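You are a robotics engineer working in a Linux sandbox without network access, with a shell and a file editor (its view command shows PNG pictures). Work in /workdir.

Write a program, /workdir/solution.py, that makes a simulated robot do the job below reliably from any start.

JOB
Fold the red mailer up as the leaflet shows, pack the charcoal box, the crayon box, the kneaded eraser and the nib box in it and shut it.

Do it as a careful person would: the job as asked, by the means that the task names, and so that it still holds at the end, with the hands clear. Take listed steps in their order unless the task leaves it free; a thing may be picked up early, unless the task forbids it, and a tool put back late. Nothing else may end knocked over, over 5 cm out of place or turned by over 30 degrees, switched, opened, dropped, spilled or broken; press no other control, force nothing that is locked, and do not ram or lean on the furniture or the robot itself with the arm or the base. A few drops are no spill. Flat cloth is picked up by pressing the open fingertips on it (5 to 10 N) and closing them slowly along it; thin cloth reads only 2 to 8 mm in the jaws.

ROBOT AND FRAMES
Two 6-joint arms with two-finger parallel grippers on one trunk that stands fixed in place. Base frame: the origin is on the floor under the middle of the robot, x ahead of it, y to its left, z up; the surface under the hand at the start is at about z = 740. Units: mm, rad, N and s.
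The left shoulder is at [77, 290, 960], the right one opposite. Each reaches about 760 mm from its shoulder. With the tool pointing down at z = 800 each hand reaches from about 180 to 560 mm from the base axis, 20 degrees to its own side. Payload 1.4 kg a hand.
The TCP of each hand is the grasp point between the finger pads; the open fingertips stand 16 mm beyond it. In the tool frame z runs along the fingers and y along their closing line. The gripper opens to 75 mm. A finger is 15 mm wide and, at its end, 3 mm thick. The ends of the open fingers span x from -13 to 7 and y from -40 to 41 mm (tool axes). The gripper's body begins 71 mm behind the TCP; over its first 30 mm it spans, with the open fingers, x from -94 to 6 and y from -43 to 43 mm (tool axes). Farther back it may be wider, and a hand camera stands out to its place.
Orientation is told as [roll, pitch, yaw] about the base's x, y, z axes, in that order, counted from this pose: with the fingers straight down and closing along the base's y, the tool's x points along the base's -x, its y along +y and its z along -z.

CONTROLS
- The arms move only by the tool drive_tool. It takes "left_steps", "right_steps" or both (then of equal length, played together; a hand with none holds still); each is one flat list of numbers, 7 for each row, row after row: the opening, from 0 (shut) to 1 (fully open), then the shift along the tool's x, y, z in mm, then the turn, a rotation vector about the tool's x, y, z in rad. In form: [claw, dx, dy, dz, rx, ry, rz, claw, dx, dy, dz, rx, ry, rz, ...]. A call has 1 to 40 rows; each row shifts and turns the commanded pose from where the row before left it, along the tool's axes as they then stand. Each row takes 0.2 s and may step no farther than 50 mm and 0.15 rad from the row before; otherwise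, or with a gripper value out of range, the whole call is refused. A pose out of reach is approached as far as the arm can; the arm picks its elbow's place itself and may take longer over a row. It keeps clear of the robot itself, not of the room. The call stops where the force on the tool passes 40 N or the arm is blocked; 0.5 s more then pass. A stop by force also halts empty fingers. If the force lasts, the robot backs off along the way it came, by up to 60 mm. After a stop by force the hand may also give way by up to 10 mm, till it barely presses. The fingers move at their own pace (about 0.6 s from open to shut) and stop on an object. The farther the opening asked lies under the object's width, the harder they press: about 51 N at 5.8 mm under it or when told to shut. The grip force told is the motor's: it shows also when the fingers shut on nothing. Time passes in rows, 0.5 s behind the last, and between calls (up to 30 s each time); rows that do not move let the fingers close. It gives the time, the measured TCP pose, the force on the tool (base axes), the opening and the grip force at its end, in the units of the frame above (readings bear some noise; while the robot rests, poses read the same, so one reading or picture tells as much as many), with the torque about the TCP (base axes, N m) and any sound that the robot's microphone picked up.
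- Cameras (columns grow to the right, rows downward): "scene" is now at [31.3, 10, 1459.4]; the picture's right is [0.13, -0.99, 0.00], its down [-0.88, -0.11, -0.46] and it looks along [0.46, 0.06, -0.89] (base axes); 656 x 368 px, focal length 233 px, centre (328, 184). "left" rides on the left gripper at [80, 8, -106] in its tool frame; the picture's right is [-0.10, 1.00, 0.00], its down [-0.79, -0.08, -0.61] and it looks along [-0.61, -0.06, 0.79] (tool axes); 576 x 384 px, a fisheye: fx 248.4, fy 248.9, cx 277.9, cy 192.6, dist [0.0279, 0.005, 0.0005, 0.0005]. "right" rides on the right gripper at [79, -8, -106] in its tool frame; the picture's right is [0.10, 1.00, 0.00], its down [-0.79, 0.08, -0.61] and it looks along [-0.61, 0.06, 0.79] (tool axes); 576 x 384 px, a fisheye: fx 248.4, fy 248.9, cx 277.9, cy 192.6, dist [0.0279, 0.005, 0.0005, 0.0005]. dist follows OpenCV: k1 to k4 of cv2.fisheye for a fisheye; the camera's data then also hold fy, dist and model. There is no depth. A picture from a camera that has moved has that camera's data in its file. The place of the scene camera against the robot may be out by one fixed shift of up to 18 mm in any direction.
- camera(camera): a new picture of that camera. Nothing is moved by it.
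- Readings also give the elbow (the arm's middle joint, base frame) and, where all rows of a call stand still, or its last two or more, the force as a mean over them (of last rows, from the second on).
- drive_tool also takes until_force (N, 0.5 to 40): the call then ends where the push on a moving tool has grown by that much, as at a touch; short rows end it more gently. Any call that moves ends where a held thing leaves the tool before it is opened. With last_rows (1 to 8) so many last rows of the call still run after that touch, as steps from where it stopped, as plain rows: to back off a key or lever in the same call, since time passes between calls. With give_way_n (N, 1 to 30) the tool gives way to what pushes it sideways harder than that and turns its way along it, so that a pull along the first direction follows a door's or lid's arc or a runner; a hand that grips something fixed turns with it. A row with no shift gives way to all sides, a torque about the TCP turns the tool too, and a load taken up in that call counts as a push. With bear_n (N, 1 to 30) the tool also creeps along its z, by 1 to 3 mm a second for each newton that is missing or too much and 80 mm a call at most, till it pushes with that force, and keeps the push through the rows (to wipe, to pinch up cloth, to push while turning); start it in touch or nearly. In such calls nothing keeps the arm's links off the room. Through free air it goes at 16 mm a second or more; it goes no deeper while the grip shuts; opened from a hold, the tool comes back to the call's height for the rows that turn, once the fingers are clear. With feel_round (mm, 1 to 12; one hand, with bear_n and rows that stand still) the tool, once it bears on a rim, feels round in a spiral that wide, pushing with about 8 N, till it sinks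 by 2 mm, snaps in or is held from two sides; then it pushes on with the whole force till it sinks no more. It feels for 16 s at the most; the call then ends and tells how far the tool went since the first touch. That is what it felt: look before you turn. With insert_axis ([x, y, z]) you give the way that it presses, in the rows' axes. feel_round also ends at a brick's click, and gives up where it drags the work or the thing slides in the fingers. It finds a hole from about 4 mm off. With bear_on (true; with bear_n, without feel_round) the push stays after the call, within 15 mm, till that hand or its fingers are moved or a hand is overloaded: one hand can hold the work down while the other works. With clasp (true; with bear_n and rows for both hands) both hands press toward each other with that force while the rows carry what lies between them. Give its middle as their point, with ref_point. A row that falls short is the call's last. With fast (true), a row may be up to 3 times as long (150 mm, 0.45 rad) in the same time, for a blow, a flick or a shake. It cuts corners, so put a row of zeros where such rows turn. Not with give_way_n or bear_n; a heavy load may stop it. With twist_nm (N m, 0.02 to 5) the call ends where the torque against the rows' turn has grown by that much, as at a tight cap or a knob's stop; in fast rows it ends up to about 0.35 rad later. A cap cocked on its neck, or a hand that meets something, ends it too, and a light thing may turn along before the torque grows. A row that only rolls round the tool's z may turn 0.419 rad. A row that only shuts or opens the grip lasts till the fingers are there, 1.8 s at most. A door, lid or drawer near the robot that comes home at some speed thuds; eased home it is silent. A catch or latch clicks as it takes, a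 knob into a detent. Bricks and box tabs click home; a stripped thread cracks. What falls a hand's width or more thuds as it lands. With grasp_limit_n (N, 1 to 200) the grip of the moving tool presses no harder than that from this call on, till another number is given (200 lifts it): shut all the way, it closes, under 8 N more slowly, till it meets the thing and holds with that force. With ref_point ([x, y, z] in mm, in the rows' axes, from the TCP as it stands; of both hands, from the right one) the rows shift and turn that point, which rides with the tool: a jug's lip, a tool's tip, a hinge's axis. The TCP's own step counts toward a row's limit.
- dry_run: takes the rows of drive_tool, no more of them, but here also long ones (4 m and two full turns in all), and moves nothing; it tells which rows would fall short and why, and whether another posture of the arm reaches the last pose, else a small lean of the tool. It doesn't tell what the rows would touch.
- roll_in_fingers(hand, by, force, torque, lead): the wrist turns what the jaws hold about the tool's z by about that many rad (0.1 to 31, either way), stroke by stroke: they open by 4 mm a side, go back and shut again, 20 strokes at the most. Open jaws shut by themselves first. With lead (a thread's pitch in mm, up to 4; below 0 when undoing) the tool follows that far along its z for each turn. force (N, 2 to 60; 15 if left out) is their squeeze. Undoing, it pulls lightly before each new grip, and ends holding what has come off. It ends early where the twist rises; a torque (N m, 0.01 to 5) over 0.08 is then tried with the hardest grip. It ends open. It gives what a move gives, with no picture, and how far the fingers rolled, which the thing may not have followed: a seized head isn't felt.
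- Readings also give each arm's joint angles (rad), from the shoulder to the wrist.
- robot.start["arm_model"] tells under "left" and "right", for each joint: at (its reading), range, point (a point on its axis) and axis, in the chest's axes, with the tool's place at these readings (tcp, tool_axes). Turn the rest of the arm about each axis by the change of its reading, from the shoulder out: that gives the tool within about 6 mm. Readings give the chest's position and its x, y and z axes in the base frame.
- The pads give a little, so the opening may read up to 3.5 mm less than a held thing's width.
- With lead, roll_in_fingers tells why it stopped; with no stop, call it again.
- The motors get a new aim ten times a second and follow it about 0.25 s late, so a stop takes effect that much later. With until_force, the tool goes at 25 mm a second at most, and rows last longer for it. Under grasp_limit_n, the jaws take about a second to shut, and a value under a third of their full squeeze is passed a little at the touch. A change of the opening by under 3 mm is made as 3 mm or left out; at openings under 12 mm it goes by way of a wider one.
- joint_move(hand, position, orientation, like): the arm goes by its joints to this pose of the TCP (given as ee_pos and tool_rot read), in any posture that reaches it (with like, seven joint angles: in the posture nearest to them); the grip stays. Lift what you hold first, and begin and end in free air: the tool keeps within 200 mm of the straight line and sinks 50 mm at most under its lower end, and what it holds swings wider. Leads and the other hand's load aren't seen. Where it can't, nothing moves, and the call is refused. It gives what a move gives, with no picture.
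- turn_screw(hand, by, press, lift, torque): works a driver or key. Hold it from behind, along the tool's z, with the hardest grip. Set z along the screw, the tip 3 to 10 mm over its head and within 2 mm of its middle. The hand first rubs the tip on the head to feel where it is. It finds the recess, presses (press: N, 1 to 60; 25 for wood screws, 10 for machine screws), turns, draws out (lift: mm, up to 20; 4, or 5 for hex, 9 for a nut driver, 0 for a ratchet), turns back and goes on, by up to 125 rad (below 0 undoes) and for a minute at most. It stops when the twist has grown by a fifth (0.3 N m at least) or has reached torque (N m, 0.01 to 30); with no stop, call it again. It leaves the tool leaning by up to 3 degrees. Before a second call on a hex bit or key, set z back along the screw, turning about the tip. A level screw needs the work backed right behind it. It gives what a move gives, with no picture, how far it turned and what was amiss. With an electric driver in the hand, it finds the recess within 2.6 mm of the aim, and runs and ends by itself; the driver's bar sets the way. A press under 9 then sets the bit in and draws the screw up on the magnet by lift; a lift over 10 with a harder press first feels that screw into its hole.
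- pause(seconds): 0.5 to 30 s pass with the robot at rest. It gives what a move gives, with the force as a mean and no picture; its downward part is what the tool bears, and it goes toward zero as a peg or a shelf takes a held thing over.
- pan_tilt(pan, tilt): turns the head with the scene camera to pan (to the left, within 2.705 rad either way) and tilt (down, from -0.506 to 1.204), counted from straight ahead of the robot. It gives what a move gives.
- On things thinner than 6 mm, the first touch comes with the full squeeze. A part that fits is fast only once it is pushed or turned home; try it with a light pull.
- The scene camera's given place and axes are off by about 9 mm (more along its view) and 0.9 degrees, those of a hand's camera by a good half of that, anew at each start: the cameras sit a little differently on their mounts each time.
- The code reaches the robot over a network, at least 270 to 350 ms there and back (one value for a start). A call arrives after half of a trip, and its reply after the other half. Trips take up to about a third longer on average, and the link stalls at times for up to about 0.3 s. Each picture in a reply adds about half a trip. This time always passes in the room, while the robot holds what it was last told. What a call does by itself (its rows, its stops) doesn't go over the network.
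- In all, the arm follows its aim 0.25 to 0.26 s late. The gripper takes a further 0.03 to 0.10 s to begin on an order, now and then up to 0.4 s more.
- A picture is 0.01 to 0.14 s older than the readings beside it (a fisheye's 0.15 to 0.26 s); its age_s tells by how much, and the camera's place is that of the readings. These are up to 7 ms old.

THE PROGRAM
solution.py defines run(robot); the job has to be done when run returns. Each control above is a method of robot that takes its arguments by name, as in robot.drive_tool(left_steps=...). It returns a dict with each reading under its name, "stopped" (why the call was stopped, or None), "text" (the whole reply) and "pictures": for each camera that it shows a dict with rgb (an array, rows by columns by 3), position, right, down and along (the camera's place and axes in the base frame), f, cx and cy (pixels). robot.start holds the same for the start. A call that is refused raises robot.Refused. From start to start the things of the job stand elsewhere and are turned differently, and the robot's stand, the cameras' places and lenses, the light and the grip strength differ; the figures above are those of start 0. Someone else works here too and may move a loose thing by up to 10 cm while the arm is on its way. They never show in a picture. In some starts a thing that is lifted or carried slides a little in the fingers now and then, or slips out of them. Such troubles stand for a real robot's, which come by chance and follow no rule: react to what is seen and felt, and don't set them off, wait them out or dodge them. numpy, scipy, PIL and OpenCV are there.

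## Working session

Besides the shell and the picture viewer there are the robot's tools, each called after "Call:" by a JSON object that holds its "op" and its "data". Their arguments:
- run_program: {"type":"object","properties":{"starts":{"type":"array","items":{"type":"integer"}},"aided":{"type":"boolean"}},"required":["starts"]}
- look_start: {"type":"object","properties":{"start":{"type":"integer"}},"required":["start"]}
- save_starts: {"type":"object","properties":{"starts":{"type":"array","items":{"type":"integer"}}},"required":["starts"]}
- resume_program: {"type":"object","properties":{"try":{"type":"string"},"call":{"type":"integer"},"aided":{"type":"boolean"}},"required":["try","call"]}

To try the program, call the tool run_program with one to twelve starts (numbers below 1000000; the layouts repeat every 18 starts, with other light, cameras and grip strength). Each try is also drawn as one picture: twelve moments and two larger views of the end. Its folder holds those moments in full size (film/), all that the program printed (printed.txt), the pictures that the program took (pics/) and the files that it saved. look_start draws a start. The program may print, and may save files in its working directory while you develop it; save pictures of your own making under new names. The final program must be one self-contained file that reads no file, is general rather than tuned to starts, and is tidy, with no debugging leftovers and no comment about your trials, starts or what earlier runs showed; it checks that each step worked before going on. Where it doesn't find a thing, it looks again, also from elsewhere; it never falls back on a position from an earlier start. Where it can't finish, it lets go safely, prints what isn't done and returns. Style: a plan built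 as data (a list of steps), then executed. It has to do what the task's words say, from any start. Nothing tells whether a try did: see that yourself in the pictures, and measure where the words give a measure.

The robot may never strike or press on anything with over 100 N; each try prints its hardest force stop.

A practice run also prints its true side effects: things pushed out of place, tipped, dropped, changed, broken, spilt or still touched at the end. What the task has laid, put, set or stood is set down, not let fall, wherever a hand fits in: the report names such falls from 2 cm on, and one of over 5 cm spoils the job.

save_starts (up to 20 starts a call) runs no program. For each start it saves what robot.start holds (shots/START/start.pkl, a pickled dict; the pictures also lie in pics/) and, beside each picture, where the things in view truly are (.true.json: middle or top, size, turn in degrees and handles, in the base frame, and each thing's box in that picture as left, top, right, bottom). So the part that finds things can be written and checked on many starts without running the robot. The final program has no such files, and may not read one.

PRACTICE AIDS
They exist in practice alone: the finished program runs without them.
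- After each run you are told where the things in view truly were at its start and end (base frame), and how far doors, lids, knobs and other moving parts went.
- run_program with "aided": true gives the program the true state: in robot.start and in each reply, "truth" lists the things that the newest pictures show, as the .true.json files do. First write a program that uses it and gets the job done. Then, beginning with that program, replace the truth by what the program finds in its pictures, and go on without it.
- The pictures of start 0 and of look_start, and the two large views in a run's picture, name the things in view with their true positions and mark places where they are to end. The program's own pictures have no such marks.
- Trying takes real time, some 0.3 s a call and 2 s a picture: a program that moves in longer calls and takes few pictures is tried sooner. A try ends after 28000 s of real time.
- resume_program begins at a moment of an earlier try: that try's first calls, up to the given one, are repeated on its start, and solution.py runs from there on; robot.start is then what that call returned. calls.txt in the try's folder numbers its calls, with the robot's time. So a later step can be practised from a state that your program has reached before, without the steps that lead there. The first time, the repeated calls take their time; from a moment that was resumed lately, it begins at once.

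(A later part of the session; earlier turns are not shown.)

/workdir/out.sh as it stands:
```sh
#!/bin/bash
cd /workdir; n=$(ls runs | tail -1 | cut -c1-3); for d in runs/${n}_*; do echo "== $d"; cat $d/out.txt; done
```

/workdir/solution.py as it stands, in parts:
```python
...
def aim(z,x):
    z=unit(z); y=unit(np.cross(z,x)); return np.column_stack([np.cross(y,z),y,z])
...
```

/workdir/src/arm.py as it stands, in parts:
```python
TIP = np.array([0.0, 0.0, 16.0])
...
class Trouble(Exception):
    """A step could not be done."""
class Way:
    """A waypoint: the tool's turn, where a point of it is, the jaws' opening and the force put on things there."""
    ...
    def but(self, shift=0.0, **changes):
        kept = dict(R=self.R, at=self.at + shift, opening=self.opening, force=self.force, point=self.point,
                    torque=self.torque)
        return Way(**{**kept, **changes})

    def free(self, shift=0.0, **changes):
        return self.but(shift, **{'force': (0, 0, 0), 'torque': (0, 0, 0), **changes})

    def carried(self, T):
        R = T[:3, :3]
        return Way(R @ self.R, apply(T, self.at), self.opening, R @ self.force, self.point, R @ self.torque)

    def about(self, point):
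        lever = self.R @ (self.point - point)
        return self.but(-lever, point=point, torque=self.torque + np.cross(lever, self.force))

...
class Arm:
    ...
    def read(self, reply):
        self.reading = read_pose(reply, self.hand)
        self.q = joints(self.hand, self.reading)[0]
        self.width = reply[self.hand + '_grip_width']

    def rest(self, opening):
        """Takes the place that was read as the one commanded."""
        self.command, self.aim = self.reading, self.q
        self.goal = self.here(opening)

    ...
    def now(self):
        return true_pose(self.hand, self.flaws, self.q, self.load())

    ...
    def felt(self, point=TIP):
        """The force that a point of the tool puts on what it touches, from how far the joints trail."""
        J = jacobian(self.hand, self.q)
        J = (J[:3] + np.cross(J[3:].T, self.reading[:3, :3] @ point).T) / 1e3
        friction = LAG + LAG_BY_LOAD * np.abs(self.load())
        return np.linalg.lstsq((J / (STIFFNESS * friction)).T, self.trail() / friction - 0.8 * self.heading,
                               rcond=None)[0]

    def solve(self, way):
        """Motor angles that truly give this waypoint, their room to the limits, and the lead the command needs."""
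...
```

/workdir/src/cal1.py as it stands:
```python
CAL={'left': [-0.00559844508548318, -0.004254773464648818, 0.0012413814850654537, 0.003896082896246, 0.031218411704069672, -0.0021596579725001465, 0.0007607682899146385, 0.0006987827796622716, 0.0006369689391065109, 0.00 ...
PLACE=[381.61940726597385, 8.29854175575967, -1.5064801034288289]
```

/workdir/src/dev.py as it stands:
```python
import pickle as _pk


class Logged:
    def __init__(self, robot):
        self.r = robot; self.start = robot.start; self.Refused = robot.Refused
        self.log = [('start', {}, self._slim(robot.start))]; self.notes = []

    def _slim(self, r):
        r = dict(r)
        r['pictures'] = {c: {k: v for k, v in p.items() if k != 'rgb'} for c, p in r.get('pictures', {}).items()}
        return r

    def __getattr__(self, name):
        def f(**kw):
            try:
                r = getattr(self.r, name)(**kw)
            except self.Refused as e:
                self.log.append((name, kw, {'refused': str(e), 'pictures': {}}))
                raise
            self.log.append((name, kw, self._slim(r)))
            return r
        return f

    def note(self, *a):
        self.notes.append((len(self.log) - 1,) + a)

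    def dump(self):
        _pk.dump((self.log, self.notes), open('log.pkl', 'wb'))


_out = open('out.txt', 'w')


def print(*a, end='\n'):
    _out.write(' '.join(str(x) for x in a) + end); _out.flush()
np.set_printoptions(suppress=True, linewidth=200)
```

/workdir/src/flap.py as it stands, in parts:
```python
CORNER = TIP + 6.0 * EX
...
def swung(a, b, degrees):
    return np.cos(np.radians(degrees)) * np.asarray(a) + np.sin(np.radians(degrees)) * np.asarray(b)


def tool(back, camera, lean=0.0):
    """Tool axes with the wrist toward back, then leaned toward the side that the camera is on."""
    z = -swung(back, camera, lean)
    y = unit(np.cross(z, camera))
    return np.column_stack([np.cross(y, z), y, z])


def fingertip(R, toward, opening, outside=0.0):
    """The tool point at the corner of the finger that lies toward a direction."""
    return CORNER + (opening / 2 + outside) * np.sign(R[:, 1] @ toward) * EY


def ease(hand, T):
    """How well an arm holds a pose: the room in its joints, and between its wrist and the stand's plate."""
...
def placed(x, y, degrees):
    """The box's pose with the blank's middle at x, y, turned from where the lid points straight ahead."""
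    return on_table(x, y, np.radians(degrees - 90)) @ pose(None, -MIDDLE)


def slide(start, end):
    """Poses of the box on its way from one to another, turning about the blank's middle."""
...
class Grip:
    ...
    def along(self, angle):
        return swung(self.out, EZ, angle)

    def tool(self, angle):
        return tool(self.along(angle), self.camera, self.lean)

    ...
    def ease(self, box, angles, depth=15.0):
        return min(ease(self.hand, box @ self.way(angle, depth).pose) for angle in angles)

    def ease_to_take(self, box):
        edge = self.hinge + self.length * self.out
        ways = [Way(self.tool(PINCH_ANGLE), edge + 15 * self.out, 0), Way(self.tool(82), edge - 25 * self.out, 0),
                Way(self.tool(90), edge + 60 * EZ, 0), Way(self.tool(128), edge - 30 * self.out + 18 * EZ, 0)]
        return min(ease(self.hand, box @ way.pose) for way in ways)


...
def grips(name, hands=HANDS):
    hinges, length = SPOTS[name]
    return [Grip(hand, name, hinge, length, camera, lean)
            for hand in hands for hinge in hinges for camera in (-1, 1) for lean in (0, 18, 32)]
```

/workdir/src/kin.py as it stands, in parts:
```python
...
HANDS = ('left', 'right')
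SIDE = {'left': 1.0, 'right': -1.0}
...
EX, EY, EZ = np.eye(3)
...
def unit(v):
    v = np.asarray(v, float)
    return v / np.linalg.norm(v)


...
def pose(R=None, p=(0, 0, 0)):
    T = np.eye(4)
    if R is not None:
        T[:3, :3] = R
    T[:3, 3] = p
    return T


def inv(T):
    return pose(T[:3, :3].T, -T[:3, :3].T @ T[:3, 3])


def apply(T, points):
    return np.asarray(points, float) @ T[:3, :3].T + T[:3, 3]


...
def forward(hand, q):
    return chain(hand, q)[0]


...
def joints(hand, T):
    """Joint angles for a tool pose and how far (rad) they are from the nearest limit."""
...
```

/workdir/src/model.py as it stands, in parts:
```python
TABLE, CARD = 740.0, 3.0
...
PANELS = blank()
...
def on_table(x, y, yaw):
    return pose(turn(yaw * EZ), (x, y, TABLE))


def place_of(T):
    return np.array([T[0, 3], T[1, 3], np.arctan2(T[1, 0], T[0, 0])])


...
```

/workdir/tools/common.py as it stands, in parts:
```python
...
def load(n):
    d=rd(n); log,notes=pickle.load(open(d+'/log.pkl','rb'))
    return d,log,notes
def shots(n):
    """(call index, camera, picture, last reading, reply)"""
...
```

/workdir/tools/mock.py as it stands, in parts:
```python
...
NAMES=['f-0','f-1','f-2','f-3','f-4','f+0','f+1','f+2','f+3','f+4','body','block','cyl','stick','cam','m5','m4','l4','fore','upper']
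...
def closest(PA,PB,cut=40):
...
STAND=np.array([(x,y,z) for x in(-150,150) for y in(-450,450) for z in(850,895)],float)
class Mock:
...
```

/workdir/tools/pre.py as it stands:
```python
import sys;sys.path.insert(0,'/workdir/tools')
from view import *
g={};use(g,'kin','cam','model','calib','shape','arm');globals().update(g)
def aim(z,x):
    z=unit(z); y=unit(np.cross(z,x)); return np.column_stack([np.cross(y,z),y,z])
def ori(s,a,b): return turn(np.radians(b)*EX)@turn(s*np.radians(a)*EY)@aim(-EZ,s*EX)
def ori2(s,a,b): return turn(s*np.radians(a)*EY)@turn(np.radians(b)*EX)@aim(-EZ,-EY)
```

```bash
cd /workdir && cat > src/job.py <<'E'
BENCH = pose(None, (0, 0, TABLE))


def upright(camera):
    return tool(EZ, unit(np.asarray(camera) * [1, 1, 0]))


def toward_shoulder(hand, at):
    return unit([60.0 - at[0], 300.0 * SIDE[hand] - at[1], 0.0])


def easiest(options, least=0.06):
    """Of (merit, choice) pairs, the best choice."""
    merit, choice = max(options, key=lambda option: option[0], default=(-1.0, None))
    if merit < least:
        raise Trouble('it lies out of reach')
    return choice


class Job(Rig):
    """The arms together with what is known of the mailer: its pose and its creases' angles."""

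    def __init__(self, robot):
        super().__init__(robot)
        self.box, self.angles = None, dict.fromkeys(PANELS, 0.0)
        self.items, self.far, self.near = {}, None, None

    def go(self, hand, *ways, speed=25.0, frame=None, **options):
        self.move({hand: ways}, speed, self.box if frame is None else frame, **options)

    def goal(self, hand):
        return self.arms[hand].goal.carried(inv(self.box))

    def where(self, hand, point=TIP):
        return apply(inv(self.box) @ self.arms[hand].now(), point)

    def travel(self, goals, height=0.0, frame=None, **options):
        """Takes hands through the air, no lower than a height, the wrists turning joint by joint."""
        paths = {}
        for hand, ways in goals.items():
            ways = [way.carried(self.box if frame is None else frame) for way in ways]
            ends = [self.arms[hand].goal.free().about(TIP), ways[0].about(TIP)]
            a, b = [way.but(max(0.0, TABLE + height - way.at[2]) * EZ) for way in ends]
            qa, qb = [joints(hand, way.pose)[0] for way in (a, b)]
            paths[hand] = [a] + [b.but((1 - t) * (a.at - b.at), R=forward(hand, qa + t * (qb - qa))[:3, :3])
                                 for t in (0.25, 0.5, 0.75)] + [b] + ways
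        self.move(paths, 40.0, **options)

    def home(self, *hands, height=110.0):
        spots = {hand: np.array([340.0, 300.0 * SIDE[hand], 160.0]) for hand in hands or HANDS}
        self.travel({hand: [Way(upright(-EX), at, 75)] for hand, at in spots.items()}, height, BENCH)

    def bent(self, name, angle):
        """Notes where a crease springs back to from an angle."""
        self.angles[name] = max(self.angles[name], 0.68 * angle - 15)

    def hold_down(self, hand, R, at, force, height=90.0):
        way = Way(R, (*at, CARD), 0, -force * EZ, CORNER)
        self.travel({hand: [way.free(70 * EZ), way.free(10 * EZ)]}, height)
        self.go(hand, way.free(-3 * EZ), way, speed=4)

    def let_up(self, hand, shift=70 * EZ):
        way = self.goal(hand)
        self.go(hand, way.free(), way.free(0.1 * shift), way.free(shift))
E
cat > src/walls.py <<'E'
DRAG_SPOTS = [np.array([s * x, y, CARD]) for x, y in ((116, -74), (116, 76), (126, 0), (183, 0), (106, 160))
              for s in (-1, 1)]
DRAG_PRESS, TABLE_GRIP = 9.0, 0.42


def best_drag(job, path):
    """Two spots on small panels, one for each hand, by which the blank can be slid farthest along a path."""
    options = []
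    for a in DRAG_SPOTS:
        for b in DRAG_SPOTS:
            if np.linalg.norm(a - b) < 200:
                continue
            ways = {hand: Way(upright(np.cross(EZ, a - b)), at, 0) for hand, at in zip(HANDS, (a, b))}
            count, least = -1, 0.5
            for box in [job.box] + path:
                room = min(ease(hand, box @ way.pose) for hand, way in ways.items())
                if room < 0.15 or apply(box, [a, b])[:, 0].min() < job.near or (box[:3, :3] @ unit(a - b))[1] < 0.55:
                    break
                count, least = count + 1, min(least, room)
            if count > 0:
                options.append((count + least + np.linalg.norm(a - b) / 800, (ways, path[:count])))
    return easiest(options)


def drag(job, goal):
    """Slides the flat blank toward a goal under the fingertips of both hands."""
    ways, path = best_drag(job, slide(job.box, goal))
    job.travel({hand: [way.but(50 * EZ), way.but(10 * EZ)] for hand, way in ways.items()}, 60)
    paths = {}
    for hand, way in ways.items():
        stops = [way.but(force=-DRAG_PRESS * EZ).carried(box) for box in [job.box] + path]
        pulls = [TABLE_GRIP * DRAG_PRESS * (b.at - a.at) / max(5.0, np.linalg.norm(b.at - a.at))
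                 for a, b in zip(stops, stops[1:])]
        paths[hand] = ([stops[0].free(z * EZ) for z in (6, 2, -2)] + [stops[0]]
                       + [stop.but(force=stop.force + pull) for stop, pull in zip(stops, pulls[:1] + pulls)]
                       + [stops[-1], stops[-1].free(), stops[-1].free(8 * EZ), stops[-1].free(60 * EZ)])
    job.move(paths, 14)
    job.box = path[-1]


def pry(job, grip):
    """Tips a flat flap up by its edge, the other finger bearing on the card beyond its crease."""
    hand, out, span = grip.hand, grip.out, min(70.0, grip.length + 17)
    rear, anchor = [fingertip(grip.tool(90), s * out, span) for s in (1, -1)]
    beside = Way(grip.tool(82), grip.hinge * [1, 1, 0] + (grip.length + 7) * out, span, point=rear)
    job.travel({hand: [beside.but(70 * EZ), beside.but(10 * EZ)]}, 70)
    job.go(hand, beside.but(-3 * EZ, force=-EZ), beside.but(-3 * EZ, force=-EZ),
           beside.but(-11 * out - 2 * EZ, force=-EZ - 2 * out), speed=2.5)
    edge = Way(grip.tool(87), job.where(hand, rear), span, -3 * EZ, rear)
    at = edge.about(anchor).at

    def way(angle, opening, press, torque=0.0):
        return Way(grip.tool(angle), at, opening, -press * EZ, anchor, torque * grip.axis)
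    job.go(hand, edge, way(88, span, 18, -3 * span), speed=2)
    job.go(hand, *[way(88, span - 20, 18, -3 * span)] * 5, way(102, span - 20, 20, 120),
           way(128, span - 20, 20, 200), speed=3, grasp_limit_n=13)
    job.go(hand, way(128, 75, 15), way(128, 75, 2), way(128, 75, 0).but(10 * EZ), way(100, 75, 0).but(60 * EZ),
           speed=10, grasp_limit_n=200)
    job.box = job.box @ pose(None, ((edge.at - grip.hinge) @ out - grip.length) * out)
    job.bent(grip.name, 40)


def take(job, grip):
    """Slips one finger under a flap that stands a little off the table and pinches it."""
    hand, R = grip.hand, grip.tool(42)
    edge = grip.hinge + grip.length * grip.along(job.angles[grip.name])
    depth = (edge[2] - 4.5) / grip.along(42)[2] + 2

    def way(shift, opening):
        return Way(R, edge - (depth - 2) * grip.along(42) + shift, opening, point=fingertip(R, grip.out, opening))
    job.travel({hand: [way(22 * grip.out + 50 * EZ, 22), way(22 * grip.out + 8 * EZ, 22)]}, 50)
    job.go(hand, way(22 * grip.out, 22), way(-3 * grip.out, 22), *[way(-3 * grip.out + EZ, 9)] * 3,
           *[way(3 * EZ, 0)] * 3, *[grip.way(42, depth)] * 2, speed=4)
    return depth


def pinched(job, hand):
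    return 1.0 < job.arms[hand].width < 5.0


def let_go(job, grip, angle, depth):
    job.go(grip.hand, grip.way(angle, depth), *[grip.way(angle, depth, 30)] * 2, speed=8)
    job.go(grip.hand, grip.way(angle, -35, 30))


def pinch(job, grip, depth, height=90.0):
    """Takes a flap that stands clear of the table."""
    angle = job.angles[grip.name]
    job.travel({grip.hand: [grip.way(angle, -30, 32), grip.way(angle, -5, 32)]}, height)
    job.go(grip.hand, grip.way(angle, depth, 32), *[grip.way(angle, depth)] * 3, speed=7)


def raise_front(job, hand):
    grip = easiest((min(0.4, g.ease_to_take(job.box), g.ease(job.box, (45, 90, 150), 22)) - g.lean / 300, g)
                   for g in grips('front', [hand]))
    if job.angles['front'] < 8:
        pry(job, grip)
    elif job.angles['front'] < 35:
        depth = take(job, grip)
        if pinched(job, hand):
            job.go(hand, *[grip.way(angle, depth, press=2, torque=200) for angle in (60, 80, 100)],
                   grip.way(76, depth), speed=6)
            job.bent('front', 100)
        let_go(job, grip, 52, depth)
    else:
        pinch(job, grip, 20, 0)
        job.go(hand, *[grip.way(angle, 20, press=4, torque=200) for angle in (85, 105, 125, 140, 150)], speed=6)
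        job.note('front 150', hand)
        job.go(hand, *[grip.way(angle, 20, press=2) for angle in (130, 108)], speed=6)
        job.bent('front', 150)
        let_go(job, grip, job.angles['front'], 20)


def lid_point(angle, radius, x=0.0):
    """A point on the outer face of the back wall and lid while they stand in one plane."""
    return np.array([x, 51.6, CARD / 2]) + radius * swung(EY, EZ, angle) - CARD / 2 * swung(EY, EZ, angle + 90)


def raise_back(job, hand, helper):
    nearer = -np.sign(job.box[0, 0]) * EX
    if job.angles['back'] < 35 and job.angles['back'] + job.angles['tuck'] < 8:
        pry(job, easiest((min(0.4, g.ease_to_take(job.box)) - g.lean / 300 - abs(g.hinge[0]) / 1000, g)
                         for g in grips('tuck', [hand])))
        return

    def way(angle, radius, slope, share=1.0):
        R = tool(swung(EY, EZ, slope), nearer, 15)
        return Way(R, lid_point(angle, radius), 0, share * 210 / radius * swung(EY, EZ, angle + 90),
                   fingertip(R, -EY, 0, 2.5))
    if job.angles['back'] < 35:
        job.hold_down(helper, tool(swung(-EY, EZ, 76), nearer, 15), (0, -8), 15)
        under = way(0, 215, 45, 0).but(5 * EZ)
        job.travel({hand: [under.but(50 * EZ), under.but(8 * EZ)]}, 50)
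        job.go(hand, under, under.but(-30 * EY), way(8, 170, 45), speed=5)
        job.note('under', hand)
        job.go(hand, way(25, 160, 42), way(45, 150, 42), way(65, 125, 45), way(85, 90, 50), way(97, 65, 55),
               way(106, 48, 60), speed=14)
        job.note('106', hand)
        job.bent('back', 106)
        job.go(hand, way(85, 48, 50, 0.4), way(60, 55, 42, 0), way(40, 70, 42, 0), speed=10)
        job.let_up(helper)
    else:
        R = tool(swung(-EY, EZ, 41), nearer, 15)
        fence = Way(R, (0, -54, 10), 0, point=fingertip(R, EY, 0, 2.5))
        job.travel({helper: [fence.but([0, -30, 60]), fence.but(-20 * EY), fence]}, 70)
        job.go(hand, way(60, 52, 42, 0))
        pushes = [way(*k) for k in ((80, 50, 45, 0.5), (100, 46, 52), (120, 42, 62), (135, 42, 72), (148, 42, 80))]
        job.move({hand: pushes, helper: [fence.but(force=-0.6 * push.force * EY) for push in pushes]}, 5, job.box)
        job.note('148', hand)
        job.bent('back', 148)
        job.move({hand: [way(125, 42, 65, 0.3), way(100, 44, 52, 0), way(70, 50, 45, 0), way(35, 90, 45, 0)],
                  helper: [fence, fence, fence.but(-20 * EY), fence.but([0, -40, 70])]}, 10, job.box)
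E
cat > src/devjob.py <<'E'
SHORT={'front wall':'front','back wall':'back','lid':'lid','lid tuck flap':'tuck','tuck flap':'tuck'}
for _t,_n in (('L','left'),('R','right')):
    SHORT.update({_n+' '+k:v+' '+_t for k,v in {'front ear':'front ear','back ear':'back ear','outer wall':'outer','wall top':'top','inner wall':'inner','lid wing':'wing'}.items()})
class Dev(Job):
    def __init__(s,robot):
        Job.__init__(s,robot); s.r=robot
        for h in HANDS: s.arms[h].flaws=np.array(CAL[h]); s.arms[h].rest(s.arms[h].width if s.arms[h].width>15 else 0)
        s.off=on_table(*PLACE)@inv(on_table(377,3,np.radians(-87))); s.true=s.box=on_table(*PLACE); s.ang={}; s.things={}
        s.far,s.near=725,300
    def move(s,*a,**k):
        n=len(s.heard)
        try: Job.move(s,*a,**k)
        finally:
            ex=[l for l in s.heard[n:].split('\n') if l and not l.startswith(('left_','right_','left joints','right joints','chest','head','time'))]
            if ex: print('TEXT',ex)
    def peek(s,*cams):
        old=dict(s.ang)
        for c in cams:
            for t in s.r.camera(camera=c)['truth']:
                if t['name']=='red mailer':
                    s.true=s.off@on_table(*t['centre'][:2],np.radians(t['yaw'])); s.m=t
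                elif 'now' in t: s.ang[SHORT.get(t['name'][11:],t['name'][11:])]=t['now']
                elif 'centre' in t and 'yaw' in t: s.things[t['name']]=s.off@on_table(*t['centre'][:2],np.radians(t['yaw']))
        print('  | box',(place_of(inv(s.box)@s.true)*[1,1,57.3]).round(0),'z',s.m['centre'][2]-741,'tilt',s.m['tilt'],{k:v for k,v in s.ang.items() if abs(v-old.get(k,0))>1.6})
    def note(s,tag,h,*cams):
        a=s.arms[h];g=s.goal(h)
        print('%3d'%(len(s.r.log)-1),tag,h[0],s.where(h,g.point).round(1),'goal',g.at.round(1),'F',(s.box[:3,:3].T@a.felt(g.point)).round(1),'w',a.width,end='')
        s.peek(*(cams or [h]))
    def look(s,*cams):
        print('%3d'%(len(s.r.log)-1),'look',end='');s.peek(*(cams or ('scene','left','right')))
        s.box=s.true; s.angles.update({k:v for k,v in s.ang.items() if k in PANELS})
def run(robot):
    robot=Logged(robot)
    try: main(Dev(robot))
    finally: robot.dump()
E
cat > src/m4.py <<'E'
def main(job):
    s=-1;F,K=('right','left') if s>0 else ('left','right')
    goal=placed(470,-80*s,90*s)
    for i in range(3):
        drag(job,goal);job.look('scene')
        if len(slide(job.box,goal))<2: break
    job.home(K)
    for i in range(3): raise_front(job,F);job.look('scene',F)
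    for i in range(3): raise_back(job,K,F);job.look('scene',K)
E
cat > go.sh <<'E'
#!/bin/bash
cd /workdir; ./build.sh kin.py cam.py model.py calib.py shape.py arm.py flap.py job.py $(cd src; ls walls.py sides.py lid.py items.py 2>/dev/null) dev.py cal1.py devjob.py "$@" && python tools/check.py
E
cat > tools/check.py <<'E'
import sys;sys.path.insert(0,'/workdir/tools')
from view import *
import traceback
os.chdir('/tmp');g={};exec(compile(open('/workdir/solution.py').read(),'/workdir/solution.py','exec'),g);g['print']=lambda *a,**k:None
m=Mock(g,1);x=g['Dev'](m);rows={h:[] for h in x.arms};x.mock=True
orig=g['Arm'].row;total=[0];shots=[]
def row(a,w):
    r=orig(a,w);rows[a.hand].append((w.pose,w.opening,min(a.solve(w)[1],g['joints'](a.hand,a.command)[1]),a.command));return r
g['Arm'].row=row
def drive(**kw):
    n=max(map(len,rows.values()));best=(99,-1,-1);st=(99,-1,-1);low=(999,-1);room=9;far=0;total[0]+=n*.2+.9
    for k in list(range(0,n,3))+[n-1]:
        P={};C={}
        for h,a in x.arms.items():
            T,o,r,c=rows[h][k] if rows[h] else (a.goal.pose,a.goal.opening,9,a.command);C[h]=g['arm_parts'](h,c,o);P[h]=g['arm_parts'](h,T,o);room=min(room,r)
            if rows[h]:
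                st=min(st,closest(P[h][:-1],[STAND],99),closest(C[h][:-1],[STAND],99));low=min([low]+[(p[:,2].min()-740,i) for i,p in enumerate(P[h]) if i not in(0,5,1,6)])
                Q=np.vstack(P[h]);far=max(far,(Q[:,0]-.15*(Q[:,2]-740)).max())
        best=min(best,closest(P['left'],P['right'],99),closest(C['left'],C['right'],99))
    m.n+=1
    if best[0]<20 or st[0]<20 or low[0]<8 or room<.08 or far>x.far-10:
        f=[s for s in traceback.extract_stack() if 'solution' in s.filename and s.name not in('move','go','travel','main')]
        print(m.n,'/'.join(s.name+':%d'%s.lineno for s in f),[h for h in rows if rows[h]],'arms %.0f %s %s'%(best[0],NAMES[best[1]],NAMES[best[2]]),'stand %.0f %s'%(st[0],NAMES[st[1]]),'low %.0f %s'%(low[0],NAMES[low[1]]),'room %.2f'%room,'far %d'%(far-x.far))
    r={'text':'left_','stopped':None}
    for h,a in x.arms.items():
        T=g['forward'](h,a.aim);rows[h].clear()
        r.update({h+'_ee_pos':T[:3,3],h+'_tool_rot':g['Rot'].from_matrix(T[:3,:3]@g['DOWN']).as_euler('xyz'),h+'_grip_width':max(2,a.goal.opening),h+'_force':[0,0,0],h+'_grasp_force':0})
    m.log.append((0,0,r));return r
m.drive_tool=drive;m.pause=lambda **k:None
def note(tag,*a): shots.append((tag,x.box.copy(),dict(x.angles),{h:(a.goal.pose,a.goal.opening) for h,a in x.arms.items()}))
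x.look=lambda *a:None;x.note=note
try: g['main'](x);print('ok',m.n,'calls %.0f s'%total[0])
except g['Trouble'] as e: print('call',m.n+1,e,{h:a.aim.round(2) for h,a in x.arms.items()},[s.name+':%d'%s.lineno for s in traceback.extract_tb(e.__traceback__)][1:-3])
pickle.dump(shots,open('/tmp/shots.pkl','wb'))
E
./go.sh m4.py
```

```text
call 37 the right hand cannot reach [470.  98. 765.] {'left': array([-0.03,  0.86,  1.81,  0.11,  0.71,  0.24]), 'right': array([0.69, 1.23, 0.69, 0.94, 1.58, 0.75])} ['main:887', 'raise_back:800', 'move:855']
```

```bash
cd /workdir && python - <<'E'
s=open('src/walls.py').read()
s=s.replace("((80, 50, 45, 0.5), (100, 46, 52), (120, 42, 62), (135, 42, 72), (148, 42, 80))","((80, 50, 45, 0.5), (100, 46, 50), (120, 42, 54), (135, 42, 54), (148, 42, 54))").replace("way(125, 42, 65, 0.3), way(100, 44, 52, 0)","way(125, 42, 54, 0.3), way(100, 44, 50, 0)").replace("way(97, 65, 55)","way(97, 65, 50)").replace("way(106, 48, 60)","way(106, 48, 50)")
open('src/walls.py','w').write(s)
E
./go.sh m4.py
```

```text
ok 38 calls 138 s
```

Call:
{"op": "run_program", "data": {"starts": [1], "aided": true}}

```text
start 1: the program crashed; ended at 39 s after 11 calls; force stops 0; side effects: none; picture: runs/025_start1/film.png
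truly, at the start (base frame, mm): red mailer middle [377.0, 3.0, 741.0], turned -87.0 degrees; charcoal box middle [542.0, 316.0, 748.0], turned -117.0 degrees; red mailer inside top [381.0, 3.0, 743.0], turned -87.0 degrees; crayon box middle [357.0, -305.0, 748.0], turned -44.0 degrees; kneaded eraser middle [378.0, 283.0, 748.0], turned 107.0 degrees; nib box middle [585.0, -254.0, 748.0], turned 97.0 degrees; red mailer right front ear middle [306.0, -118.0, 741.0], turned to -0.0 degrees (shut 90.0, open 0.0); red mailer left front ear middle [295.0, 117.0, 741.0], turned to -0.0 degrees (shut 90.0, open 0.0); red mailer left wall top middle [370.0, 158.0, 741.0], turned to -0.0 degrees (shut 90.0, open 0.0); red mailer left inner wall middle [368.0, 187.0, 741.0], turned to 0.0 degrees (shut 90.0, open 0.0); red mailer left outer wall middle [371.0, 128.0, 741.0], turned to -0.0 degrees (shut 90.0, open 0.0); red mailer right outer wall middle [383.0, -122.0, 741.0], turned to -0.0 degrees (shut 90.0, open 0.0); red mailer right wall top middle [384.0, -152.0, 741.0], turned to -0.0 degrees (shut 90.0, open 0.0); red mailer right inner wall middle [386.0, -180.0, 741.0], turned to 0.0 degrees (shut 90.0, open 0.0); red mailer front wall middle [299.0, -1.0, 741.0], turned to 0.0 degrees (shut 90.0, open 0.0); red mailer left back ear middle [448.0, 124.0, 741.0], turned to 0.0 degrees (shut 90.0, open 0.0)
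truly, at the end (base frame, mm): red mailer middle [464.0, 112.0, 742.0], turned -174.0 degrees; charcoal box middle [549.0, 323.0, 748.0], turned -115.0 degrees; red mailer inside top [464.0, 108.0, 743.0], turned -174.0 degrees; crayon box middle [357.0, -305.0, 748.0], turned -44.0 degrees; kneaded eraser middle [378.0, 283.0, 748.0], turned 107.0 degrees; nib box middle [585.0, -254.0, 748.0], turned 97.0 degrees; red mailer right front ear middle [339.0, 177.0, 742.0], turned to 0.0 degrees (shut 90.0, open 0.0); red mailer right outer wall middle [340.0, 100.0, 742.0], turned to 0.0 degrees (shut 90.0, open 0.0); red mailer right wall top middle [310.0, 97.0, 742.0], turned to -0.1 degrees (shut 90.0, open 0.0); red mailer front wall middle [456.0, 190.0, 742.0], turned to -0.0 degrees (shut 90.0, open 0.0); red mailer right inner wall middle [281.0, 94.0, 742.0], turned to 0.1 degrees (shut 90.0, open 0.0); red mailer right back ear middle [355.0, 24.0, 742.0], turned to 0.0 degrees (shut 90.0, open 0.0); red mailer back wall middle [472.0, 35.0, 742.0], turned to -0.0 degrees (shut 90.0, open 0.0); red mailer left front ear middle [573.0, 201.0, 742.0], turned to 0.0 degrees (shut 90.0, open 0.0); red mailer right lid wing middle [374.0, -53.0, 742.0], turned to -0.0 degrees (shut 90.0, open 0.0); red mailer left outer wall middle [588.0, 125.0, 742.0], turned to -0.0 degrees (shut 90.0, open 0.0)
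truly, parts that move: red mailer right front ear turns from 90 (shut) to 0 (open) degrees: -0 at the start, -0 to -0 on the way, 0 at the end; red mailer left front ear turns from 90 (shut) to 0 (open) degrees: -0 at the start, -0 to -0 on the way, 0 at the end; red mailer left wall top turns from 90 (shut) to 0 (open) degrees: -0 at the start, -0 to 0.1 on the way, 0.1 at the end; red mailer left inner wall turns from 90 (shut) to 0 (open) degrees: 0 at the start, 0 to 0 on the way, 0 at the end; red mailer left outer wall turns from 90 (shut) to 0 (open) degrees: -0 at the start, -0 to -0 on the way, -0 at the end; red mailer right outer wall turns from 90 (shut) to 0 (open) degrees: -0 at the start, -0 to -0 on the way, 0 at the end; red mailer right wall top turns from 90 (shut) to 0 (open) degrees: -0 at the start, -0.1 to -0 on the way, -0.1 at the end; red mailer right inner wall turns from 90 (shut) to 0 (open) degrees: 0 at the start, 0 to 0.1 on the way, 0.1 at the end
Traceback (most recent call last):
  File "solution.py", line 877, in run
    try: main(Dev(robot))
         ~~~~^^^^^^^^^^^^
  File "solution.py", line 886, in main
    for i in range(3): raise_front(job,F);job.look('scene',F)
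                       ~~~~~~~~~~~^^^^^^^
  File "solution.py", line 746, in raise_front
    grip = easiest((min(0.4, g.ease_to_take(job.box), g.ease(job.box, (45, 90, 150), 22)) - g.lean / 300, g)
  File "solution.py", line 604, in easiest
    raise Trouble('it lies out of reach')
<run_path>.Trouble: it lies out of reach
```

```bash
cd /workdir && ./out.sh
```

```text
== runs/025_start1
  3 look  | box [ 18. -11.  10.] z 1.0 tilt 0 {}
  6 look  | box [ 4. -5.  4.] z 1.0 tilt 0 {}
  9 look  | box [ 3. -3.  7.] z 1.0 tilt 0 {}
```

```bash
cd /workdir && sed -i 's/DRAG_PRESS, TABLE_GRIP = 9.0, 0.42/DRAG_PRESS, TABLE_GRIP = 8.0, 0.55/' src/walls.py && sed -i 's/goal=placed(470,-80\*s,90\*s)/goal=placed(470,-75*s,103*s)/; s/for i in range(3):$/for i in range(2):/' src/m4.py && ./go.sh m4.py; python - <<'E'
import sys;sys.path.insert(0,'/workdir/tools')
from common import *
d,log,n=load('last')
for i,(name,kw,r) in enumerate(log):
    if name=='drive_tool': print(i,{k:len(v)//7 for k,v in kw.items()},r['time_s'],r['left_force'],r['right_force'])
E
```

```text
ok 38 calls 140 s
1 {'left_steps': 14, 'right_steps': 14} 3.6 [0.3, 1.6, 1.5] [0.2, 0.8, 1.2]
2 {'left_steps': 40, 'right_steps': 40} 12.6 [3.6, -0.2, -1.4] [-0.3, -0.5, -2.1]
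3 {'left_steps': 1, 'right_steps': 1} 13.7 [-0.6, 0.3, -1.4] [-0.3, 0.0, -1.4]
5 {'left_steps': 12, 'right_steps': 12} 17.6 [1.3, -0.5, 1.3] [0.3, 0.8, 1.2]
6 {'left_steps': 24, 'right_steps': 24} 23.3 [0.5, -0.6, -1.5] [-2.2, -1.4, -1.1]
8 {'left_steps': 16, 'right_steps': 16} 28.0 [0.5, -0.3, 1.7] [0.3, 1.3, 0.1]
9 {'left_steps': 30, 'right_steps': 30} 35.0 [-0.4, -0.6, -2.2] [0.4, 0.3, -1.2]
11 {'right_steps': 13} 38.9 [-0.5, -0.7, -1.7] [2.0, -0.2, 0.3]
```

Call:
{"op": "run_program", "data": {"starts": [1], "aided": true}}

```text
start 1: the program crashed; ended at 27 s after 8 calls; force stops 0; side effects: none; picture: runs/026_start1/film.png
truly, at the start (base frame, mm): red mailer middle [377.0, 3.0, 741.0], turned -87.0 degrees; charcoal box middle [542.0, 316.0, 748.0], turned -117.0 degrees; red mailer inside top [381.0, 3.0, 743.0], turned -87.0 degrees; crayon box middle [357.0, -305.0, 748.0], turned -44.0 degrees; kneaded eraser middle [378.0, 283.0, 748.0], turned 107.0 degrees; nib box middle [585.0, -254.0, 748.0], turned 97.0 degrees; red mailer right front ear middle [306.0, -118.0, 741.0], turned to -0.0 degrees (shut 90.0, open 0.0); red mailer left front ear middle [295.0, 117.0, 741.0], turned to -0.0 degrees (shut 90.0, open 0.0); red mailer left wall top middle [370.0, 158.0, 741.0], turned to -0.0 degrees (shut 90.0, open 0.0); red mailer left inner wall middle [368.0, 187.0, 741.0], turned to 0.0 degrees (shut 90.0, open 0.0); red mailer left outer wall middle [371.0, 128.0, 741.0], turned to -0.0 degrees (shut 90.0, open 0.0); red mailer right outer wall middle [383.0, -122.0, 741.0], turned to -0.0 degrees (shut 90.0, open 0.0); red mailer right wall top middle [384.0, -152.0, 741.0], turned to -0.0 degrees (shut 90.0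, open 0.0); red mailer right inner wall middle [386.0, -180.0, 741.0], turned to 0.0 degrees (shut 90.0, open 0.0); red mailer front wall middle [299.0, -1.0, 741.0], turned to 0.0 degrees (shut 90.0, open 0.0); red mailer left back ear middle [448.0, 124.0, 741.0], turned to 0.0 degrees (shut 90.0, open 0.0)
truly, at the end (base frame, mm): red mailer middle [438.0, 101.0, 742.0], turned -144.0 degrees; charcoal box middle [547.0, 320.0, 748.0], turned -114.0 degrees; red mailer inside top [440.0, 97.0, 743.0], turned -144.0 degrees; crayon box middle [357.0, -305.0, 748.0], turned -44.0 degrees; kneaded eraser middle [378.0, 283.0, 748.0], turned 107.0 degrees; nib box middle [585.0, -254.0, 748.0], turned 97.0 degrees; red mailer left front ear middle [488.0, 231.0, 741.0], turned to -0.0 degrees (shut 90.0, open 0.0); red mailer left outer wall middle [539.0, 174.0, 742.0], turned to 0.0 degrees (shut 90.0, open 0.0); red mailer left wall top middle [563.0, 191.0, 742.0], turned to 0.0 degrees (shut 90.0, open 0.0); red mailer left inner wall middle [587.0, 208.0, 742.0], turned to 0.0 degrees (shut 90.0, open 0.0); red mailer front wall middle [392.0, 164.0, 742.0], turned to 0.0 degrees (shut 90.0, open 0.0); red mailer left back ear middle [577.0, 107.0, 742.0], turned to 0.0 degrees (shut 90.0, open 0.0); red mailer back wall middle [483.0, 37.0, 742.0], turned to -0.0 degrees (shut 90.0, open 0.0); red mailer left lid wing middle [614.0, 37.0, 742.0], turned to 0.0 degrees (shut 90.0, open 0.0); red mailer right front ear middle [298.0, 94.0, 742.0], turned to 0.0 degrees (shut 90.0, open 0.0); red mailer right outer wall middle [336.0, 27.0, 742.0], turned to 0.0 degrees (shut 90.0, open 0.0)
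truly, parts that move: red mailer right front ear turns from 90 (shut) to 0 (open) degrees: -0 at the start, -0 to -0 on the way, 0 at the end; red mailer left front ear turns from 90 (shut) to 0 (open) degrees: -0 at the start, -0 to -0 on the way, -0 at the end; red mailer left wall top turns from 90 (shut) to 0 (open) degrees: -0 at the start, -0 to -0 on the way, 0 at the end; red mailer left inner wall turns from 90 (shut) to 0 (open) degrees: 0 at the start, 0 to 0 on the way, 0 at the end; red mailer left outer wall turns from 90 (shut) to 0 (open) degrees: -0 at the start, -0 to -0 on the way, 0 at the end; red mailer right outer wall turns from 90 (shut) to 0 (open) degrees: -0 at the start, -0 to -0 on the way, 0 at the end; red mailer right wall top turns from 90 (shut) to 0 (open) degrees: -0 at the start, -0.1 to -0 on the way, -0.1 at the end; red mailer right inner wall turns from 90 (shut) to 0 (open) degrees: 0 at the start, 0 to 0.1 on the way, 0.1 at the end
Traceback (most recent call last):
  File "solution.py", line 877, in run
    try: main(Dev(robot))
         ~~~~^^^^^^^^^^^^
  File "solution.py", line 886, in main
    for i in range(3): raise_front(job,F);job.look('scene',F)
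                       ~~~~~~~~~~~^^^^^^^
  File "solution.py", line 746, in raise_front
    grip = easiest((min(0.4, g.ease_to_take(job.box), g.ease(job.box, (45, 90, 150), 22)) - g.lean / 300, g)
  File "solution.py", line 604, in easiest
    raise Trouble('it lies out of reach')
<run_path>.Trouble: it lies out of reach
```

```bash
cd /workdir && ./out.sh
```

```text
== runs/026_start1
  3 look  | box [10. -9.  6.] z 1.0 tilt 0 {}
  6 look  | box [-0. -2.  1.] z 1.0 tilt 0 {}
```

```bash
cd /workdir && python - <<'E'
s=open('src/devjob.py').read()
s=s.replace("    finally: robot.dump()","    except Exception:\n        import traceback;print(traceback.format_exc()[-700:])\n    finally: robot.dump()")
open('src/devjob.py','w').write(s)
s=open('src/walls.py').read()
s=s.replace("ways = {hand: Way(upright(np.cross(EZ, a - b)), at, 0) for hand, at in zip(HANDS, (a, b))}","ways = {hand: Way(tool(EZ, unit(np.cross(EZ, a - b)), 15), at, 0) for hand, at in zip(HANDS, (a, b))}")
s=s.replace("< 0.55:","< 0.5:")
open('src/walls.py','w').write(s)
E
cat > tools/layouts.py <<'E'
L=[(362,-55,70),(377,3,-87),(465,150,-43),(354,-79,-129),(486,-78,139),(476,15,-107),(442,-68,85),(399,-32,93),(409,67,111),(460,33,-61),(431,23,-73),(428,-80,-77),(432,-74,-63),(410,-9,-172),(431,-78,-97),(316,-28,-79),(329,-65,-67),(464,122,-80)]
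foot=[640,725,710,655,780,705,700,710,620,800,710,730,680,680,680,600,670,655]
E
cat > /tmp/r.py <<'E'
import sys;sys.path.insert(0,'/workdir/tools')
from pre import *
from layouts import *
use(g,'flap','job','walls');globals().update(g)
class J: pass
import time
for k,(x,y,yaw) in enumerate(L):
    j=J();j.box=on_table(x,y,np.radians(yaw));t=(yaw+90+180)%360-180;Xs=min(480,foot[k]-245);txt='';j.near=min(x-70,foot[k]-345)
    s=np.sign(t);goal=placed(Xs,-75*s,100*s);t0=time.time()
    for i in range(6):
        try: ways,path=best_drag(j,slide(j.box,goal))
        except Trouble: txt+=' STUCK';break
        txt+=' [%s %s %d/%d]'%(ways['left'].at[:2].astype(int),ways['right'].at[:2].astype(int),len(path),len(slide(j.box,goal)));j.box=path[-1]
        if np.allclose(j.box,goal): break
    print(k,t,Xs,txt,'%.1f'%(time.time()-t0))
E
python /tmp/r.py
```

```text
0 160 395  [[116  76] [-116  -74] 7/9] [[106 160] [-116  -74] 2/2] 0.1
1 3 480  [[-106  160] [116 -74] 10/14] [[-106  160] [-116  -74] 4/4] 0.1
2 47 465  STUCK 0.0
3 -39 410  [[-116  -74] [106 160] 8/9] [[116 -74] [-106  160] 1/1] 0.1
4 -131 480  [[116 -74] [-106  160] 4/7] STUCK 0.0
5 -17 460  [[-116  -74] [116  76] 8/12] [[-116  -74] [106 160] 1/4] STUCK 0.1
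6 175 455  [[116  76] [-183    0] 5/11] [[106 160] [-116  -74] 5/6] STUCK 0.1
7 -177 465  [[183   0] [-116   76] 5/11] [[116 -74] [-106  160] 4/6] STUCK 0.1
8 -159 375  [[116 -74] [-116   76] 7/8] [[-116  -74] [-106  160] 1/1] 0.1
9 29 480  [[-106  160] [116 -74] 6/10] STUCK 0.0
10 17 465  [[-106  160] [116 -74] 9/12] STUCK 0.1
11 13 480  [[-116   76] [116 -74] 8/12] STUCK 0.1
12 27 435  [[-106  160] [116 -74] 8/10] STUCK 0.1
13 -82 435  STUCK 0.0
14 -7 435  [[-116  -74] [116  76] 9/13] [[-116  -74] [106 160] 2/4] STUCK 0.1
15 11 355  [[-106  160] [183   0] 10/12] [[106 160] [116 -74] 2/2] 0.1
16 23 425  [[-106  160] [116 -74] 10/11] STUCK 0.1
17 10 410  [[-116   76] [116 -74] 9/13] [[-106  160] [116 -74] 2/4] STUCK 0.1
```

```bash
cd /workdir && python - <<'E'
s=open('src/walls.py').read()
a=s.index("DRAG_SPOTS");b=s.index("def drag(job")
s=s[:a]+'''DRAG_SPOTS = [np.array([s * x, y, CARD]) for s in (-1, 1)
              for x, y in ((116, -74), (116, 76), (126, 0), (183, 0), (106, 160), (45, 226), (60, -80))]
DRAG_PRESS, TABLE_GRIP = 8.0, 0.55


def best_drag(job, path):
    """Two spots on small panels, one for each hand, by which the blank can be slid farthest along a path."""
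    options = []
    for a, b, lean in product(DRAG_SPOTS, DRAG_SPOTS, (10, 32)):
        if np.linalg.norm(a - b) < 220:
            continue
        ways = {hand: Way(tool(EZ, unit(np.cross(EZ, a - b)), lean), at, 0, point=CORNER)
                for hand, at in zip(HANDS, (a, b))}
        count, least = -1, 0.4
        for box in [job.box] + path:
            room = min(ease(hand, box @ way.pose) for hand, way in ways.items())
            if room < 0.15 or apply(box, [a, b])[:, 0].min() < job.near or (box[:3, :3] @ unit(a - b))[1] < 0.5:
                break
            count, least = count + 1, min(least, room)
        if count > 0:
            options.append((count + least + np.linalg.norm(a - b) / 400 - lean / 300, (ways, path[:count])))
    return easiest(options)


'''+s[b:]
open('src/walls.py','w').write(s)
s=open('src/kin.py').read()
s="from itertools import product\n\n"+s
open('src/kin.py','w').write(s)
E
python /tmp/r.py
```

```text
0 160 395  [[116  76] [-116  -74] 9/9] 0.1
1 3 480  [[-106  160] [116 -74] 13/14] [[ 45 226] [-116  -74] 1/1] 0.2
2 47 465  [[-45 226] [116 -74] 9/9] 0.1
3 -39 410  [[-60 -80] [ 45 226] 9/9] 0.1
4 -131 480  [[ 60 -80] [-106  160] 7/7] 0.1
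5 -17 460  [[-116  -74] [106 160] 10/12] [[ 60 -80] [ 45 226] 2/2] 0.2
6 175 455  [[116  76] [-116  -74] 10/11] [[ 45 226] [-116  -74] 1/1] 0.2
7 -177 465  [[116 -74] [-116   76] 10/11] [[116 -74] [-45 226] 1/1] 0.2
8 -159 375  [[ 60 -80] [-106  160] 8/8] 0.1
9 29 480  [[-45 226] [126   0] 9/10] [[-45 226] [-60 -80] 1/1] 0.2
10 17 465  [[-106  160] [116 -74] 10/12] [[-45 226] [-60 -80] 2/2] 0.2
11 13 480  [[-106  160] [116 -74] 11/12] [[ 45 226] [-116  -74] 1/1] 0.2
12 27 435  [[-106  160] [116 -74] 8/10] [[-45 226] [116 -74] 2/2] 0.2
13 -82 435  [[-116  -74] [ 45 226] 5/5] 0.1
14 -7 435  [[-116  -74] [106 160] 11/13] [[-116  -74] [ 45 226] 2/2] 0.2
15 11 355  [[-45 226] [126   0] 12/12] 0.1
16 23 425  [[-45 226] [116 -74] 11/11] 0.1
17 10 410  [[-106  160] [116 -74] 11/13] [[-45 226] [ 60 -80] 2/2] 0.2
```

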